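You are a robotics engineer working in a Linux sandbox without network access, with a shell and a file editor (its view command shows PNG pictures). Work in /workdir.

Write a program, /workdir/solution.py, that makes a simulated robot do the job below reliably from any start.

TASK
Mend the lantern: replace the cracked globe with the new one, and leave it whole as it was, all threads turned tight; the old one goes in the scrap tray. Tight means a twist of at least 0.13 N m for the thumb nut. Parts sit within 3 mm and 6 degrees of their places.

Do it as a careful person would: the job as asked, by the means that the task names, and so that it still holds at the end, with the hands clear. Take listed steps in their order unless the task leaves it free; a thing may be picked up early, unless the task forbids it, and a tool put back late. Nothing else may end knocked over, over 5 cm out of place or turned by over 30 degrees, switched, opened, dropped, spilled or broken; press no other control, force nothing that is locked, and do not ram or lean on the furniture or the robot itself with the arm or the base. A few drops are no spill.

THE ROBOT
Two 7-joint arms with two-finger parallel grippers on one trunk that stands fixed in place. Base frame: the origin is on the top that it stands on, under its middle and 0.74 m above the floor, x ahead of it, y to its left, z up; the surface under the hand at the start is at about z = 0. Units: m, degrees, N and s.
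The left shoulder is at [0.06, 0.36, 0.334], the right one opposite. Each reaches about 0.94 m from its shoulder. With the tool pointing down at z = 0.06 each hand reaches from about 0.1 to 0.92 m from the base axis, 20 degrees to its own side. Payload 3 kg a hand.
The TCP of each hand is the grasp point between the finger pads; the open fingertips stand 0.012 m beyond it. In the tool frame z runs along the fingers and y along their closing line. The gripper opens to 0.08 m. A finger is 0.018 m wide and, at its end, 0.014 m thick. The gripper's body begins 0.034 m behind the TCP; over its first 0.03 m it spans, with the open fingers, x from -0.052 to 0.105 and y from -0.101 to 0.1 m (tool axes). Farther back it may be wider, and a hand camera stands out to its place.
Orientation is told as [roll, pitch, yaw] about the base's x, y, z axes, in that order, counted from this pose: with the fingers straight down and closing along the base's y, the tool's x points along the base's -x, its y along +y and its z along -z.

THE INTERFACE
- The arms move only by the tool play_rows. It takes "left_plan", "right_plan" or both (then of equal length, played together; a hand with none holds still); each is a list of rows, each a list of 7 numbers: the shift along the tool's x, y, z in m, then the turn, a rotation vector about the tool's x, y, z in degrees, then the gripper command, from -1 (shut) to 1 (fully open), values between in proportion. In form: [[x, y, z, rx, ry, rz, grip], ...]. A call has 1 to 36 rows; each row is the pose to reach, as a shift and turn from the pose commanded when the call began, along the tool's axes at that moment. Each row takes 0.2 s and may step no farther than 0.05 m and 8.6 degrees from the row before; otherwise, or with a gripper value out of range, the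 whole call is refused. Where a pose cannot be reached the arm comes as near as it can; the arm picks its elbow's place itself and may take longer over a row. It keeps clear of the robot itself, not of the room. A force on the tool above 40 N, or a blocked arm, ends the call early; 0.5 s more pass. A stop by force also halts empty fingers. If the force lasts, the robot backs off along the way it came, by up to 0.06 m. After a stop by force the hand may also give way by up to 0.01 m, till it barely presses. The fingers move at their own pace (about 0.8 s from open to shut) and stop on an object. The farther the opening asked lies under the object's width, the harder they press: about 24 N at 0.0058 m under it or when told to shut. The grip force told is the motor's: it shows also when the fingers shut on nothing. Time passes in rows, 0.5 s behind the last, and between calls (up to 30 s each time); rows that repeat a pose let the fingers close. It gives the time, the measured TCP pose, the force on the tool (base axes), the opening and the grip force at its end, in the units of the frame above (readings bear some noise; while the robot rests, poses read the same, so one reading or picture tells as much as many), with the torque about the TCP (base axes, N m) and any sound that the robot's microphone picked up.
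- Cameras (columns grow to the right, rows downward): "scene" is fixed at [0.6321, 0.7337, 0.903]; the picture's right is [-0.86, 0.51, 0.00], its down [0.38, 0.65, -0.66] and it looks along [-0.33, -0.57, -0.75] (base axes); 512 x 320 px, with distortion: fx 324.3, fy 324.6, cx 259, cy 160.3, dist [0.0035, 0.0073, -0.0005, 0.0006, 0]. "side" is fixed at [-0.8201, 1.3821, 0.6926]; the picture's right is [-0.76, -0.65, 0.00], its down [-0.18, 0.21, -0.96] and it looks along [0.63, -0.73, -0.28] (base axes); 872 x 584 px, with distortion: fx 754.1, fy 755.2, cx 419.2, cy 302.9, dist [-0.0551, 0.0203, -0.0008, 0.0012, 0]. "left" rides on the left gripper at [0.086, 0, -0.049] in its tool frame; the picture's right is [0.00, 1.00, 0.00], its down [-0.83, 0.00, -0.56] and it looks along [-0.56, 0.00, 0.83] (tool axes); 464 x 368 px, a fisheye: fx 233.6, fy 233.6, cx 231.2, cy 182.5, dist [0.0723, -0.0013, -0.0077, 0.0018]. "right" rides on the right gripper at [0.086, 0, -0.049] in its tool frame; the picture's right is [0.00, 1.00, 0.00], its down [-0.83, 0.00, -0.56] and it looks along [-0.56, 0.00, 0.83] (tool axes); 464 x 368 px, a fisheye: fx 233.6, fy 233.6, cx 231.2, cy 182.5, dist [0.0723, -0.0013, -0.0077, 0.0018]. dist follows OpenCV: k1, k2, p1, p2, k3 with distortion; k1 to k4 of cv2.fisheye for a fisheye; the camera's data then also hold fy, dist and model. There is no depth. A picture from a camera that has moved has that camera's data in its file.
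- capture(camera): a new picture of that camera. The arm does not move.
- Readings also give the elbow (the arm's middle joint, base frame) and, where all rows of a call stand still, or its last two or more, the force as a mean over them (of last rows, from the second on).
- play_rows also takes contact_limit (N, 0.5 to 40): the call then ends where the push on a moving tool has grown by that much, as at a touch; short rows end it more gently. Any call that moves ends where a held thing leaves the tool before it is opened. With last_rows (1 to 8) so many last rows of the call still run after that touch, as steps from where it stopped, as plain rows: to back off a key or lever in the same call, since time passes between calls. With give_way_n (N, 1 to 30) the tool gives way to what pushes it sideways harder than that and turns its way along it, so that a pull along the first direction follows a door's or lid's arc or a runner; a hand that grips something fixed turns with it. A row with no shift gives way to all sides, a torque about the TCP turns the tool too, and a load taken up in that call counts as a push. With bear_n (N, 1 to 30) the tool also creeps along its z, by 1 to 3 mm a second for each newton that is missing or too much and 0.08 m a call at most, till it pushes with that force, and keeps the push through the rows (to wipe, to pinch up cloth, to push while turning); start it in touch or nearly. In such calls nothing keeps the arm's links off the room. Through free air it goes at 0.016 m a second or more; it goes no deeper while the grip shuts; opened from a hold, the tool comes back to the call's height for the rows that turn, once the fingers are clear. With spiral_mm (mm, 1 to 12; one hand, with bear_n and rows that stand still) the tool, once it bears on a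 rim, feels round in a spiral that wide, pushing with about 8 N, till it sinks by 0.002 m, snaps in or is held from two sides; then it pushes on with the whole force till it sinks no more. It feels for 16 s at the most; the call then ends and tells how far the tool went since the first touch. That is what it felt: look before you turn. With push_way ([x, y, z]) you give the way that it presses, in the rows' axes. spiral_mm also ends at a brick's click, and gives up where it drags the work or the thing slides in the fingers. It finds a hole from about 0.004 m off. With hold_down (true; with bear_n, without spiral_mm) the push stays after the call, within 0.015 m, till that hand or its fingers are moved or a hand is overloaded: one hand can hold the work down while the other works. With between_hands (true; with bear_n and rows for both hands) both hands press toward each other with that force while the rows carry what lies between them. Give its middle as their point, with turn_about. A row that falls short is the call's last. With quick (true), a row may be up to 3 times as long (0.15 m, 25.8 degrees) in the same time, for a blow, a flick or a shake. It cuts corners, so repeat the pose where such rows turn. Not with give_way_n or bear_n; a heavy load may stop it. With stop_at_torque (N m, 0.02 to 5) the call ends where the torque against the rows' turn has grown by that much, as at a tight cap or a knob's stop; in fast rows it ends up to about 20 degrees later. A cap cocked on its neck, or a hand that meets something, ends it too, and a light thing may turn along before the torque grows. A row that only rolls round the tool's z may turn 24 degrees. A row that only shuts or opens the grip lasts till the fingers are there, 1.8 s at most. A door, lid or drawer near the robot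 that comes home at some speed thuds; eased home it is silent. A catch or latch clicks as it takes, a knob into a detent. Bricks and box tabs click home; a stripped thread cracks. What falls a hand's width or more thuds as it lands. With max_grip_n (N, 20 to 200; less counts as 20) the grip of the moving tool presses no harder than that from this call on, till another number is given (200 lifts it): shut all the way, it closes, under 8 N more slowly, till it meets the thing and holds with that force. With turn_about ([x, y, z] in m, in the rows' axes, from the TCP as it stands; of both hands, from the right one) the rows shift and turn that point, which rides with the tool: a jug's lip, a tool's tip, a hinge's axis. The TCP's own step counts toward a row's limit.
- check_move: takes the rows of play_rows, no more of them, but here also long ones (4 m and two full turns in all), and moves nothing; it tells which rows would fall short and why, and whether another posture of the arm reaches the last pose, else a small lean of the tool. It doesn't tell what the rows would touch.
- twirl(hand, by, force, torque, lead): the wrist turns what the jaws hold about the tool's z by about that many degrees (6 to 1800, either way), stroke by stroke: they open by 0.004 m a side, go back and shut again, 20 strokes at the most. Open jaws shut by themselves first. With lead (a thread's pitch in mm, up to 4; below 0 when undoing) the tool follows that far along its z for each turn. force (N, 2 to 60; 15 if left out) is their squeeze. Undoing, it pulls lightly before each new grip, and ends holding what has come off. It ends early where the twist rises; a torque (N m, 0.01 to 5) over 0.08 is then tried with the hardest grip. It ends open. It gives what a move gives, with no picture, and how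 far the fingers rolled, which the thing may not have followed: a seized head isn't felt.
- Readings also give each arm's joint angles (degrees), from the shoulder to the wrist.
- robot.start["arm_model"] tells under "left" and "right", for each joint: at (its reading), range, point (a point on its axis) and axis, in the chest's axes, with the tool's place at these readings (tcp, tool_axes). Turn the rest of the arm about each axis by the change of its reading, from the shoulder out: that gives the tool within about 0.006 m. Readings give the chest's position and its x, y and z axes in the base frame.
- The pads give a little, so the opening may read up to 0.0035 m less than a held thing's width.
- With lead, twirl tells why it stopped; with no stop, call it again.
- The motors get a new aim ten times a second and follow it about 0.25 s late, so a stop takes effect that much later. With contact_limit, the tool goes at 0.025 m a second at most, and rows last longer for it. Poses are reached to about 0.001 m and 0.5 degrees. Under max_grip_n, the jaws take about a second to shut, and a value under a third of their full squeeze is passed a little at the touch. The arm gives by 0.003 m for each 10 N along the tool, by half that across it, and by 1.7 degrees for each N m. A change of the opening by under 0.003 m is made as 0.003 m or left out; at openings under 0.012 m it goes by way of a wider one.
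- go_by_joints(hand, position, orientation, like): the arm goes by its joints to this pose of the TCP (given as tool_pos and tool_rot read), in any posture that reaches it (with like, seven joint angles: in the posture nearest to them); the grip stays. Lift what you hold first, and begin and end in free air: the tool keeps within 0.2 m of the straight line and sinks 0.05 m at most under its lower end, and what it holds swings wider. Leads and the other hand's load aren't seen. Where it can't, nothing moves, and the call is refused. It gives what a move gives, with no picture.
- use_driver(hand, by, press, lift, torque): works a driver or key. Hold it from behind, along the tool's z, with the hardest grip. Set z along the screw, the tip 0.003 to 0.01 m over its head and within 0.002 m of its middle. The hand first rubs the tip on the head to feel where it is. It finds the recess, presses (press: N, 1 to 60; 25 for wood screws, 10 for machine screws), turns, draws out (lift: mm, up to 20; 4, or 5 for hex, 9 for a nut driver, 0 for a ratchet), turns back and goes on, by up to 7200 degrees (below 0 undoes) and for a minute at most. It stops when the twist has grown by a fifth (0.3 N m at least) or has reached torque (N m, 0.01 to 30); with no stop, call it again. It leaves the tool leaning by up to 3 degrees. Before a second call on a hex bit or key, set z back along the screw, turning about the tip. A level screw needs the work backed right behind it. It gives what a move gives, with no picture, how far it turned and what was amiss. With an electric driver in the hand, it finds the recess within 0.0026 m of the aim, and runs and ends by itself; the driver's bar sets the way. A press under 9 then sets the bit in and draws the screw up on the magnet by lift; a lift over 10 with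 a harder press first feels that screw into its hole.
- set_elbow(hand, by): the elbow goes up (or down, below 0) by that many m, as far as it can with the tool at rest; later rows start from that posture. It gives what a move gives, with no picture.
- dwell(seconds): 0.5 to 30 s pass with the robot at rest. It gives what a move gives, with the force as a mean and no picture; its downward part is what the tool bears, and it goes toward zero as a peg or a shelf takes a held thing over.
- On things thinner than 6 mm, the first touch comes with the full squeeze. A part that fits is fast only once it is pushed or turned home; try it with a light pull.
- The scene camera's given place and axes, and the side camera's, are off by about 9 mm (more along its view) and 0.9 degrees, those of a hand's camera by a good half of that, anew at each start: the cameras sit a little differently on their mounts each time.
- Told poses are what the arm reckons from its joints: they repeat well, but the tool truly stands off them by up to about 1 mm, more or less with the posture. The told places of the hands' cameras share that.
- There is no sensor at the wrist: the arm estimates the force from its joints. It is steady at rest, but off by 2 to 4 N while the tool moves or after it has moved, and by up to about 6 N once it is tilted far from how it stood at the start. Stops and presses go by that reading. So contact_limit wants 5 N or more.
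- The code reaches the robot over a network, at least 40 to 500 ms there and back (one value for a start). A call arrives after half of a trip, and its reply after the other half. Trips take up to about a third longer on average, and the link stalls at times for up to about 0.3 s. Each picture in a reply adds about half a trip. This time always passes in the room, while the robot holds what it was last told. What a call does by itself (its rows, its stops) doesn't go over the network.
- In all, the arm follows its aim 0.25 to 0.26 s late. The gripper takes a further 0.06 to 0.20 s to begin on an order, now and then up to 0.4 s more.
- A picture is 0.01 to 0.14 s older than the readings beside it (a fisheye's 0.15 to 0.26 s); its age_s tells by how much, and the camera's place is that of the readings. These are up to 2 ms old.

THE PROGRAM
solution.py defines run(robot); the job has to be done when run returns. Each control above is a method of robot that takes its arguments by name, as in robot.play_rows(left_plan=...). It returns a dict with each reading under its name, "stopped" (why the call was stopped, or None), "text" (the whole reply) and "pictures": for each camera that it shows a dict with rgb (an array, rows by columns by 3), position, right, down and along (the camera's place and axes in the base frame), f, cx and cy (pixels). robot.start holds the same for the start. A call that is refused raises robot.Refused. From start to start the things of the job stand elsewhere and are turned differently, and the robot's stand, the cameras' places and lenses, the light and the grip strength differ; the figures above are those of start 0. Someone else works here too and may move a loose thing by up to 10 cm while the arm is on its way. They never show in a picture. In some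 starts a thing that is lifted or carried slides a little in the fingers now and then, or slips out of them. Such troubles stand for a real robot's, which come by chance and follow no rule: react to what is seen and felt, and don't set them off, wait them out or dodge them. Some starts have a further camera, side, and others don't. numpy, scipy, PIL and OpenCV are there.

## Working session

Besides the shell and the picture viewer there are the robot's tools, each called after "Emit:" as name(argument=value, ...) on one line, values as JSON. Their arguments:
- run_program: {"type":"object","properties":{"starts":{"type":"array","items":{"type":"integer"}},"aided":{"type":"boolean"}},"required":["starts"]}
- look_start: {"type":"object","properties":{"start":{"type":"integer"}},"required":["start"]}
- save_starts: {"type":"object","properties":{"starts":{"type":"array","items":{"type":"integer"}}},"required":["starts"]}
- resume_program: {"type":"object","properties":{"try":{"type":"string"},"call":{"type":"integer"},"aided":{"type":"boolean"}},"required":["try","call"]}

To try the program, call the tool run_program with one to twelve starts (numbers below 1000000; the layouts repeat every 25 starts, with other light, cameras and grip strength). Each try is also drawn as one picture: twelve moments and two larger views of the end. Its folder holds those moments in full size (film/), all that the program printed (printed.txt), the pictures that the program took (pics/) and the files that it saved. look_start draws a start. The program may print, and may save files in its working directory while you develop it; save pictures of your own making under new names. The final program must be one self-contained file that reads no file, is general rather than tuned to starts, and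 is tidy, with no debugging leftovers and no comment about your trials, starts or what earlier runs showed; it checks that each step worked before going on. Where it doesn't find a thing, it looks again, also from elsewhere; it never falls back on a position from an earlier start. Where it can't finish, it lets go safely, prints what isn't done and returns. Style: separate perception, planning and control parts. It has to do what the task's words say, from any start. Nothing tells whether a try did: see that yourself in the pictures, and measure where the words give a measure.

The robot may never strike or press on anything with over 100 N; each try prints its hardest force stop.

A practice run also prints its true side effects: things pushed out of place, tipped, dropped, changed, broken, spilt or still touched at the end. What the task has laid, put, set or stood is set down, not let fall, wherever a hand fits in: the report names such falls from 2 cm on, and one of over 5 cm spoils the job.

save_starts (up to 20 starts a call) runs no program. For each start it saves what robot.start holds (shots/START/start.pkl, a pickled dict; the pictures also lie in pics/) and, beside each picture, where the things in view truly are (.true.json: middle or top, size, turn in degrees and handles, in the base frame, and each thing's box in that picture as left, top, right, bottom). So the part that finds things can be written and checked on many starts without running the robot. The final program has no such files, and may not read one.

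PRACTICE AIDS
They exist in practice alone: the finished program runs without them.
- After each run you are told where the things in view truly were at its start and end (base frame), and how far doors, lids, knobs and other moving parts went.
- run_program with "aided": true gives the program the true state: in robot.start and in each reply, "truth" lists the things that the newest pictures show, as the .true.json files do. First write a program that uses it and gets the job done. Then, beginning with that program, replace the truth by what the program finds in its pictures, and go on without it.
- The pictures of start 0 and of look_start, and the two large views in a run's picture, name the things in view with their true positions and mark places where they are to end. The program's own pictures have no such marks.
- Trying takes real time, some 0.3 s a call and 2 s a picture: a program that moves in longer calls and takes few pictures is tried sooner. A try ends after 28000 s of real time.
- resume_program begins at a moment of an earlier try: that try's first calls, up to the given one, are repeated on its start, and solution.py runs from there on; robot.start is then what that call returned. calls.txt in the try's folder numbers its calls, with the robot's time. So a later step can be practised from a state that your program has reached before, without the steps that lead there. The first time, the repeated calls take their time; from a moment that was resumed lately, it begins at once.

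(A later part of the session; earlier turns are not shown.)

Emit:
run_program(starts=[1072,1073,1074,1075,1076,1077,1078,1079,1080,1081,1082,1083])

```text
start 1072: the program ran to its end; ended at 1101 s after 714 calls; force stops 0; side effects: none; picture: runs/103_start1072/film.png
truly, at the start (base frame, m): lantern base middle [0.237, 0.213, 0.095], turned -145.0 degrees; new globe middle [0.077, 0.229, 0.035], turned -170.0 degrees; wire guard middle [0.239, 0.215, 0.101], turned -145.0 degrees; lantern hood middle [0.239, 0.215, 0.158], turned -145.0 degrees; thumb nut middle [0.239, 0.215, 0.186], turned -145.0 degrees; cracked globe middle [0.239, 0.215, 0.087], turned -145.0 degrees; lamp scrap top [0.168, -0.078, 0.004], turned -66.0 degrees; lamp cells box middle [0.6, -0.29, 0.035], turned -92.0 degrees; leaflet middle [0.587, 0.295, 0.133], turned -90.0 degrees
truly, at the end (base frame, m): lantern base middle [0.231, 0.209, 0.095], turned -149.0 degrees; new globe middle [0.233, 0.21, 0.087], turned -139.0 degrees; lantern reflector middle [0.233, 0.211, 0.125], turned -149.0 degrees; wire guard middle [0.233, 0.211, 0.1], turned -150.0 degrees; lantern hood middle [0.233, 0.211, 0.158], turned -122.0 degrees; thumb nut middle [0.233, 0.211, 0.186], turned 41.0 degrees; cracked globe middle [0.163, -0.078, 0.039], turned -150.0 degrees; lamp scrap top [0.168, -0.078, 0.004], turned -66.0 degrees
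find the things and mend the lantern
undo the thumb nut
take off the thumb nut
take off the hood
take off the guard
take off the cracked globe
put on the new globe
  the fingers met something on their way to the new globe
put on the new globe
  there is no way to move the new globe
put on the new globe
  there is no way to move the new globe
put on the new globe
  there is no way to move the new globe
put on the new globe
put on the reflector
put the cracked globe in the tray
put on the guard
  the guard is not to be seen
look for the guard
put on the guard
put on the hood
put on the thumb nut
tighten the thumb nut
  the last five strokes took a mean twist of 0.20 N m, the firmest 0.27 N m
The lantern is mended.

start 1073: the program ran to its end; ended at 1108 s after 674 calls; force stops 0; side effects: none; picture: runs/103_start1073/film.png
truly, at the start (base frame, m): lantern base middle [0.153, -0.111, 0.095], turned -27.0 degrees; new globe middle [0.292, 0.059, 0.035], turned -11.0 degrees; wire guard middle [0.15, -0.11, 0.101], turned -27.0 degrees; lantern hood middle [0.15, -0.11, 0.158], turned -27.0 degrees; thumb nut middle [0.15, -0.11, 0.186], turned -27.0 degrees; cracked globe middle [0.15, -0.11, 0.087], turned -27.0 degrees; lamp scrap top [0.304, -0.312, 0.004], turned -126.0 degrees; scrap tray middle [0.304, -0.312, 0.018], turned -126.0 degrees; leaflet middle [0.619, 0.228, 0.133], turned -88.0 degrees; spare globes box middle [0.65, -0.2, 0.045], turned -89.0 degrees
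truly, at the end (base frame, m): lantern base middle [0.145, -0.121, 0.095], turned -62.0 degrees; new globe middle [0.144, -0.119, 0.087], turned -61.0 degrees; lantern reflector middle [0.144, -0.119, 0.125], turned -32.0 degrees; wire guard middle [0.143, -0.119, 0.1], turned -61.0 degrees; lantern hood middle [0.143, -0.119, 0.158], turned -65.0 degrees; thumb nut middle [0.144, -0.118, 0.186], turned 96.0 degrees; cracked globe middle [0.305, -0.314, 0.039], turned -8.0 degrees; lamp scrap top [0.304, -0.312, 0.004], turned -126.0 degrees
find the things and mend the lantern
undo the thumb nut
take off the thumb nut
take off the hood
take off the guard
take off the cracked globe
put on the new globe
put on the reflector
put the cracked globe in the tray
put on the guard
put on the hood
put on the thumb nut
tighten the thumb nut
  the last five strokes took a mean twist of 0.19 N m, the firmest 0.31 N m
The lantern is mended.

start 1074: the program ran to its end; ended at 1272 s after 713 calls; force stops 0; side effects: none; picture: runs/103_start1074/film.png
truly, at the start (base frame, m): lantern base middle [0.257, 0.194, 0.095], turned -121.0 degrees; new globe middle [0.102, 0.216, 0.035], turned 10.0 degrees; lantern reflector middle [0.259, 0.197, 0.126], turned -121.0 degrees; wire guard middle [0.259, 0.197, 0.101], turned -121.0 degrees; lantern hood middle [0.259, 0.197, 0.158], turned -121.0 degrees; thumb nut middle [0.259, 0.197, 0.186], turned -121.0 degrees; cracked globe middle [0.259, 0.197, 0.087], turned -121.0 degrees; lamp scrap top [0.171, 0.008, 0.004], turned -92.0 degrees; leaflet middle [0.486, 0.481, 0.133], turned -84.0 degrees; spare globes box middle [0.55, 0.0, 0.045], turned -89.0 degrees
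truly, at the end (base frame, m): lantern base middle [0.244, 0.208, 0.095], turned -152.0 degrees; new globe middle [0.247, 0.209, 0.087], turned -48.0 degrees; lantern reflector middle [0.247, 0.209, 0.125], turned -135.0 degrees; wire guard middle [0.247, 0.209, 0.101], turned -152.0 degrees; lantern hood middle [0.247, 0.21, 0.158], turned -155.0 degrees; thumb nut middle [0.247, 0.209, 0.186], turned 113.0 degrees; cracked globe middle [0.175, 0.005, 0.039], turned -79.0 degrees; lamp scrap top [0.171, 0.008, 0.004], turned -92.0 degrees
find the things and mend the lantern
move the new globe aside
undo the thumb nut
take off the thumb nut
take off the hood
take off the guard
take off the cracked globe
put on the new globe
put on the reflector
put the cracked globe in the tray
put on the guard
put on the hood
put on the thumb nut
tighten the thumb nut
  the last five strokes took a mean twist of 0.21 N m, the firmest 0.30 N m
The lantern is mended.

start 1075: the program ran to its end; ended at 1055 s after 659 calls; force stops 0; side effects: none; picture: runs/103_start1075/film.png
truly, at the start (base frame, m): lantern base middle [0.187, -0.039, 0.095], turned -124.0 degrees; new globe middle [0.224, 0.122, 0.035], turned -163.0 degrees; lantern reflector middle [0.189, -0.037, 0.126], turned -124.0 degrees; wire guard middle [0.189, -0.037, 0.101], turned -124.0 degrees; lantern hood middle [0.189, -0.037, 0.158], turned -124.0 degrees; thumb nut middle [0.189, -0.037, 0.186], turned -124.0 degrees; cracked globe middle [0.189, -0.037, 0.087], turned -124.0 degrees; lamp scrap top [0.339, -0.261, 0.004], turned -59.0 degrees; spare globes box middle [0.6, -0.15, 0.045], turned -89.0 degrees; scrap tray middle [0.339, -0.261, 0.018], turned -59.0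 degrees; lamp cells box middle [0.6, -0.39, 0.035], turned -92.0 degrees
truly, at the end (base frame, m): lantern base middle [0.183, -0.039, 0.095], turned -136.0 degrees; new globe middle [0.185, -0.037, 0.087], turned -180.0 degrees; lantern reflector middle [0.185, -0.037, 0.125], turned -90.0 degrees; wire guard middle [0.185, -0.037, 0.1], turned -135.0 degrees; lantern hood middle [0.185, -0.037, 0.158], turned -106.0 degrees; thumb nut middle [0.185, -0.037, 0.186], turned 83.0 degrees; cracked globe middle [0.339, -0.262, 0.039], turned -45.0 degrees; lamp scrap top [0.339, -0.261, 0.004], turned -59.0 degrees
find the things and mend the lantern
undo the thumb nut
take off the thumb nut
take off the hood
take off the guard
take off the cracked globe
put on the new globe
put on the reflector
put the cracked globe in the tray
put on the guard
put on the hood
put on the thumb nut
tighten the thumb nut
  the last five strokes took a mean twist of 0.19 N m, the firmest 0.27 N m
The lantern is mended.

start 1076: the program ran to its end; ended at 1179 s after 657 calls; force stops 0; side effects: none; picture: runs/103_start1076/film.png
truly, at the start (base frame, m): lantern base middle [0.216, 0.091, 0.095], turned -98.0 degrees; new globe middle [0.098, -0.007, 0.035], turned -36.0 degrees; lantern reflector middle [0.217, 0.093, 0.126], turned -98.0 degrees; wire guard middle [0.217, 0.093, 0.101], turned -98.0 degrees; lantern hood middle [0.217, 0.093, 0.158], turned -98.0 degrees; thumb nut middle [0.217, 0.093, 0.186], turned -98.0 degrees; cracked globe middle [0.217, 0.093, 0.087], turned -98.0 degrees; lamp scrap top [0.314, -0.241, 0.004], turned -102.0 degrees; leaflet middle [0.526, 0.433, 0.133], turned -78.0 degrees; spare globes box middle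 [0.65, -0.1, 0.045], turned -89.0 degrees
truly, at the end (base frame, m): lantern base middle [0.214, 0.086, 0.095], turned -94.0 degrees; new globe middle [0.214, 0.088, 0.087], turned -54.0 degrees; lantern reflector middle [0.214, 0.088, 0.125], turned -49.0 degrees; wire guard middle [0.214, 0.089, 0.1], turned -96.0 degrees; lantern hood middle [0.214, 0.088, 0.158], turned -98.0 degrees; thumb nut middle [0.214, 0.089, 0.186], turned 76.0 degrees; cracked globe middle [0.314, -0.244, 0.039], turned -15.0 degrees; lamp scrap top [0.314, -0.241, 0.004], turned -102.0 degrees
find the things and mend the lantern
move the new globe aside
undo the thumb nut
take off the thumb nut
take off the hood
take off the guard
take off the cracked globe
put on the new globe
put on the reflector
put the cracked globe in the tray
put on the guard
put on the hood
put on the thumb nut
tighten the thumb nut
  the last five strokes took a mean twist of 0.19 N m, the firmest 0.25 N m
The lantern is mended.

start 1077: the program ran to its end; ended at 1040 s after 634 calls; force stops 0; side effects: none; picture: runs/103_start1077/film.png
truly, at the start (base frame, m): lantern base middle [0.339, -0.225, 0.095], turned -148.0 degrees; new globe middle [0.132, -0.17, 0.035], turned -170.0 degrees; wire guard middle [0.341, -0.223, 0.101], turned -148.0 degrees; lantern hood middle [0.341, -0.223, 0.158], turned -148.0 degrees; thumb nut middle [0.341, -0.223, 0.186], turned -148.0 degrees; cracked globe middle [0.341, -0.223, 0.087], turned -148.0 degrees; lamp scrap top [0.312, -0.461, 0.004], turned 47.0 degrees; leaflet middle [0.573, -0.068, 0.133], turned -87.0 degrees; scrap tray middle [0.312, -0.461, 0.018], turned 47.0 degrees; spare globes box middle [0.65,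 -0.4, 0.045], turned -89.0 degrees
truly, at the end (base frame, m): lantern base middle [0.338, -0.228, 0.095], turned -152.0 degrees; new globe middle [0.34, -0.227, 0.087], turned -155.0 degrees; lantern reflector middle [0.34, -0.226, 0.125], turned -153.0 degrees; wire guard middle [0.34, -0.226, 0.1], turned -154.0 degrees; lantern hood middle [0.34, -0.226, 0.158], turned 147.0 degrees; thumb nut middle [0.341, -0.227, 0.186], turned 2.0 degrees; cracked globe middle [0.308, -0.459, 0.039], turned -171.0 degrees; lamp scrap top [0.312, -0.461, 0.004], turned 47.0 degrees; line spool middle [0.26, 0.92, 0.029], turned -90.0 degrees
find the things and mend the lantern
undo the thumb nut
take off the thumb nut
take off the hood
take off the guard
take off the cracked globe
put on the new globe
put on the reflector
put the cracked globe in the tray
put on the guard
put on the hood
put on the thumb nut
tighten the thumb nut
  the last five strokes took a mean twist of 0.19 N m, the firmest 0.25 N m
The lantern is mended.

start 1078: the program ran to its end; ended at 1053 s after 714 calls; force stops 0; side effects: none; picture: runs/103_start1078/film.png
truly, at the start (base frame, m): lantern base middle [0.191, 0.163, 0.095], turned -66.0 degrees; new globe middle [0.184, 0.037, 0.035], turned 86.0 degrees; wire guard middle [0.189, 0.166, 0.101], turned -66.0 degrees; lantern hood middle [0.189, 0.166, 0.158], turned -66.0 degrees; thumb nut middle [0.189, 0.166, 0.186], turned -66.0 degrees; cracked globe middle [0.189, 0.166, 0.087], turned -66.0 degrees; lamp scrap top [0.143, -0.161, 0.004], turned -71.0 degrees; leaflet middle [0.431, 0.377, 0.133], turned -78.0 degrees; spare globes box middle [0.55, -0.1, 0.045], turned -89.0 degrees
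truly, at the end (base frame, m): lantern base middle [0.2, 0.164, 0.095], turned -101.0 degrees; new globe middle [0.2, 0.167, 0.087], turned 42.0 degrees; lantern reflector middle [0.2, 0.167, 0.125], turned -117.0 degrees; wire guard middle [0.2, 0.167, 0.1], turned -103.0 degrees; lantern hood middle [0.2, 0.167, 0.158], turned -103.0 degrees; thumb nut middle [0.2, 0.166, 0.186], turned 121.0 degrees; cracked globe middle [0.142, -0.16, 0.039], turned -118.0 degrees; lamp scrap top [0.143, -0.161, 0.004], turned -71.0 degrees
find the things and mend the lantern
undo the thumb nut
take off the thumb nut
take off the hood
take off the guard
take off the cracked globe
put on the new globe
put on the reflector
put the cracked globe in the tray
put on the guard
put on the hood
put on the thumb nut
tighten the thumb nut
  the last five strokes took a mean twist of 0.20 N m, the firmest 0.27 N m
The lantern is mended.

start 1079: the program ran to its end; ended at 1216 s after 681 calls; force stops 0; side effects: none; picture: runs/103_start1079/film.png
truly, at the start (base frame, m): lantern base middle [0.154, -0.019, 0.095], turned -53.0 degrees; new globe middle [0.158, 0.135, 0.035], turned -162.0 degrees; lantern reflector middle [0.152, -0.017, 0.126], turned -53.0 degrees; wire guard middle [0.152, -0.017, 0.101], turned -53.0 degrees; lantern hood middle [0.152, -0.017, 0.158], turned -53.0 degrees; thumb nut middle [0.152, -0.017, 0.186], turned -53.0 degrees; cracked globe middle [0.152, -0.017, 0.087], turned -53.0 degrees; lamp scrap top [0.16, -0.189, 0.004], turned -113.0 degrees; lamp cells box middle [0.6, -0.29, 0.035], turned -92.0 degrees; spare globes box middle [0.6, -0.05, 0.045], turned -89.0 degrees; leaflet middle [0.475, 0.372, 0.133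], turned -75.0 degrees
truly, at the end (base frame, m): lantern base middle [0.161, -0.027, 0.095], turned -64.0 degrees; new globe middle [0.16, -0.024, 0.087], turned 176.0 degrees; lantern reflector middle [0.16, -0.024, 0.125], turned -50.0 degrees; wire guard middle [0.16, -0.025, 0.1], turned -68.0 degrees; lantern hood middle [0.16, -0.024, 0.158], turned -64.0 degrees; thumb nut middle [0.16, -0.024, 0.186], turned 107.0 degrees; cracked globe middle [0.157, -0.189, 0.039], turned -163.0 degrees; lamp scrap top [0.16, -0.189, 0.004], turned -113.0 degrees
find the things and mend the lantern
undo the thumb nut
take off the thumb nut
take off the hood
take off the guard
take off the cracked globe
put on the new globe
put on the reflector
put the cracked globe in the tray
put on the guard
put on the hood
put on the thumb nut
tighten the thumb nut
  the last five strokes took a mean twist of 0.16 N m, the firmest 0.26 N m
The lantern is mended.

start 1080: the program ran to its end; ended at 966 s after 649 calls; force stops 0; side effects: none; picture: runs/103_start1080/film.png
truly, at the start (base frame, m): lantern base middle [0.286, 0.316, 0.095], turned -99.0 degrees; new globe middle [0.224, 0.132, 0.035], turned 171.0 degrees; wire guard middle [0.286, 0.319, 0.101], turned -99.0 degrees; lantern hood middle [0.286, 0.319, 0.158], turned -99.0 degrees; thumb nut middle [0.286, 0.319, 0.186], turned -99.0 degrees; cracked globe middle [0.286, 0.319, 0.087], turned -99.0 degrees; lamp scrap top [0.194, -0.158, 0.004], turned -65.0 degrees; leaflet middle [0.524, 0.435, 0.133], turned -77.0 degrees; spare globes box middle [0.65, 0.0, 0.045], turned -89.0 degrees
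truly, at the end (base frame, m): lantern base middle [0.281, 0.314, 0.095], turned -113.0 degrees; new globe middle [0.282, 0.317, 0.087], turned 134.0 degrees; wire guard middle [0.282, 0.317, 0.1], turned -114.0 degrees; lantern hood middle [0.282, 0.317, 0.158], turned -118.0 degrees; thumb nut middle [0.283, 0.317, 0.186], turned 67.0 degrees; cracked globe middle [0.192, -0.159, 0.039], turned -90.0 degrees; lamp scrap top [0.194, -0.158, 0.004], turned -65.0 degrees
find the things and mend the lantern
undo the thumb nut
take off the thumb nut
take off the hood
take off the guard
take off the cracked globe
put on the new globe
put on the reflector
put the cracked globe in the tray
put on the guard
put on the hood
put on the thumb nut
tighten the thumb nut
  the last five strokes took a mean twist of 0.19 N m, the firmest 0.23 N m
The lantern is mended.

start 1081: the program ran to its end; ended at 1037 s after 653 calls; force stops 0; side effects: none; picture: runs/103_start1081/film.png
truly, at the start (base frame, m): lantern base middle [0.259, 0.14, 0.095], turned -81.0 degrees; new globe middle [0.084, 0.205, 0.035], turned -97.0 degrees; lantern reflector middle [0.259, 0.142, 0.126], turned -81.0 degrees; wire guard middle [0.259, 0.142, 0.101], turned -81.0 degrees; lantern hood middle [0.259, 0.142, 0.158], turned -81.0 degrees; thumb nut middle [0.259, 0.142, 0.186], turned -81.0 degrees; cracked globe middle [0.259, 0.142, 0.087], turned -81.0 degrees; lamp scrap top [0.194, -0.16, 0.004], turned -72.0 degrees; leaflet middle [0.437, 0.549, 0.133], turned -80.0 degrees; spare globes box middle [0.6, 0.0, 0.045], turned -89.0 degrees; lamp cells box middle [0.6, -0.24, 0.035], turned -92.0 degrees
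truly, at the end (base frame, m): lantern base middle [0.262, 0.132, 0.095], turned -98.0 degrees; new globe middle [0.262, 0.134, 0.087], turned -107.0 degrees; lantern reflector middle [0.262, 0.135, 0.125], turned -98.0 degrees; wire guard middle [0.263, 0.136, 0.1], turned -100.0 degrees; lantern hood middle [0.262, 0.135, 0.158], turned -70.0 degrees; thumb nut middle [0.262, 0.135, 0.186], turned 99.0 degrees; cracked globe middle [0.192, -0.161, 0.039], turned -28.0 degrees; lamp scrap top [0.194, -0.16, 0.004], turned -72.0 degrees
find the things and mend the lantern
move the new globe aside
undo the thumb nut
take off the thumb nut
take off the hood
take off the guard
take off the cracked globe
put on the new globe
put on the reflector
put the cracked globe in the tray
put on the guard
put on the hood
put on the thumb nut
tighten the thumb nut
  the last five strokes took a mean twist of 0.18 N m, the firmest 0.20 N m
The lantern is mended.

start 1082: the program ran to its end; ended at 1343 s after 969 calls; force stops 0; side effects: none; picture: runs/103_start1082/film.png
truly, at the start (base frame, m): lantern base middle [0.163, -0.228, 0.095], turned -24.0 degrees; new globe middle [0.281, -0.263, 0.035], turned -132.0 degrees; lantern reflector middle [0.16, -0.227, 0.126], turned -24.0 degrees; wire guard middle [0.16, -0.227, 0.101], turned -24.0 degrees; lantern hood middle [0.16, -0.227, 0.158], turned -24.0 degrees; thumb nut middle [0.16, -0.227, 0.186], turned -24.0 degrees; cracked globe middle [0.16, -0.227, 0.087], turned -24.0 degrees; lamp scrap top [0.285, -0.449, 0.004], turned 140.0 degrees; leaflet middle [0.561, 0.131, 0.133], turned -71.0 degrees; scrap tray middle [0.285, -0.449, 0.018], turned 140.0 degrees; lamp cells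 box middle [0.65, -0.64, 0.035], turned -92.0 degrees; spare globes box middle [0.65, -0.4, 0.045], turned -89.0 degrees
truly, at the end (base frame, m): lantern base middle [0.164, -0.237, 0.095], turned -70.0 degrees; new globe middle [0.163, -0.234, 0.087], turned 177.0 degrees; lantern reflector middle [0.162, -0.234, 0.125], turned -25.0 degrees; wire guard middle [0.162, -0.234, 0.101], turned -69.0 degrees; lantern hood middle [0.162, -0.234, 0.158], turned -70.0 degrees; thumb nut middle [0.163, -0.234, 0.186], turned 164.0 degrees; cracked globe middle [0.284, -0.453, 0.039], turned 15.0 degrees; lamp scrap top [0.285, -0.449, 0.004], turned 140.0 degrees
find the things and mend the lantern
undo the thumb nut
take off the thumb nut
take off the hood
take off the guard
take off the cracked globe
put on the new globe
put on the reflector
put the cracked globe in the tray
put on the guard
put on the hood
put on the thumb nut
tighten the thumb nut
  the last five strokes took a mean twist of 0.19 N m, the firmest 0.29 N m
The lantern is mended.

start 1083: the program ran to its end; ended at 1833 s after 1175 calls; force stops 0; side effects: none; picture: runs/103_start1083/film.png
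truly, at the start (base frame, m): lantern base middle [0.022, 0.207, 0.095], turned -79.0 degrees; new globe middle [0.184, 0.235, 0.035], turned 46.0 degrees; wire guard middle [0.022, 0.21, 0.101], turned -79.0 degrees; lantern hood middle [0.022, 0.21, 0.158], turned -79.0 degrees; thumb nut middle [0.022, 0.21, 0.186], turned -79.0 degrees; cracked globe middle [0.022, 0.21, 0.087], turned -79.0 degrees; lamp scrap top [0.175, 0.032, 0.004], turned -174.0 degrees; leaflet middle [0.407, 0.547, 0.133], turned -78.0 degrees; spare globes box middle [0.55, 0.0, 0.045], turned -89.0 degrees
truly, at the end (base frame, m): lantern base middle [0.003, 0.208, 0.095], turned -94.0 degrees; new globe middle [0.002, 0.211, 0.087], turned -45.0 degrees; lantern reflector middle [0.002, 0.211, 0.125], turned -111.0 degrees; wire guard middle [0.002, 0.212, 0.1], turned -96.0 degrees; lantern hood middle [0.002, 0.211, 0.158], turned -100.0 degrees; thumb nut middle [0.003, 0.211, 0.186], turned 39.0 degrees; cracked globe middle [0.174, 0.027, 0.039], turned -63.0 degrees; lamp scrap top [0.175, 0.032, 0.004], turned -174.0 degrees
find the things and mend the lantern
undo the thumb nut
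take off the thumb nut
take off the hood
take off the guard
take off the cracked globe
put on the new globe
put on the reflector
put the cracked globe in the tray
put on the guard
put on the hood
put on the thumb nut
tighten the thumb nut
  the last five strokes took a mean twist of 0.21 N m, the firmest 0.27 N m
set the lantern back
  the way of the right hand is not free
The lantern is mended.
```

```bash
cd /workdir; cmp solution.py old/solution_ctx12_b.py && cmp solution.py runs/103_start1083/solution.py && echo same; grep -n -i -E "open\(|pickle|truth|imwrite|TODO|debug" solution.py | head
```

```text
same
```

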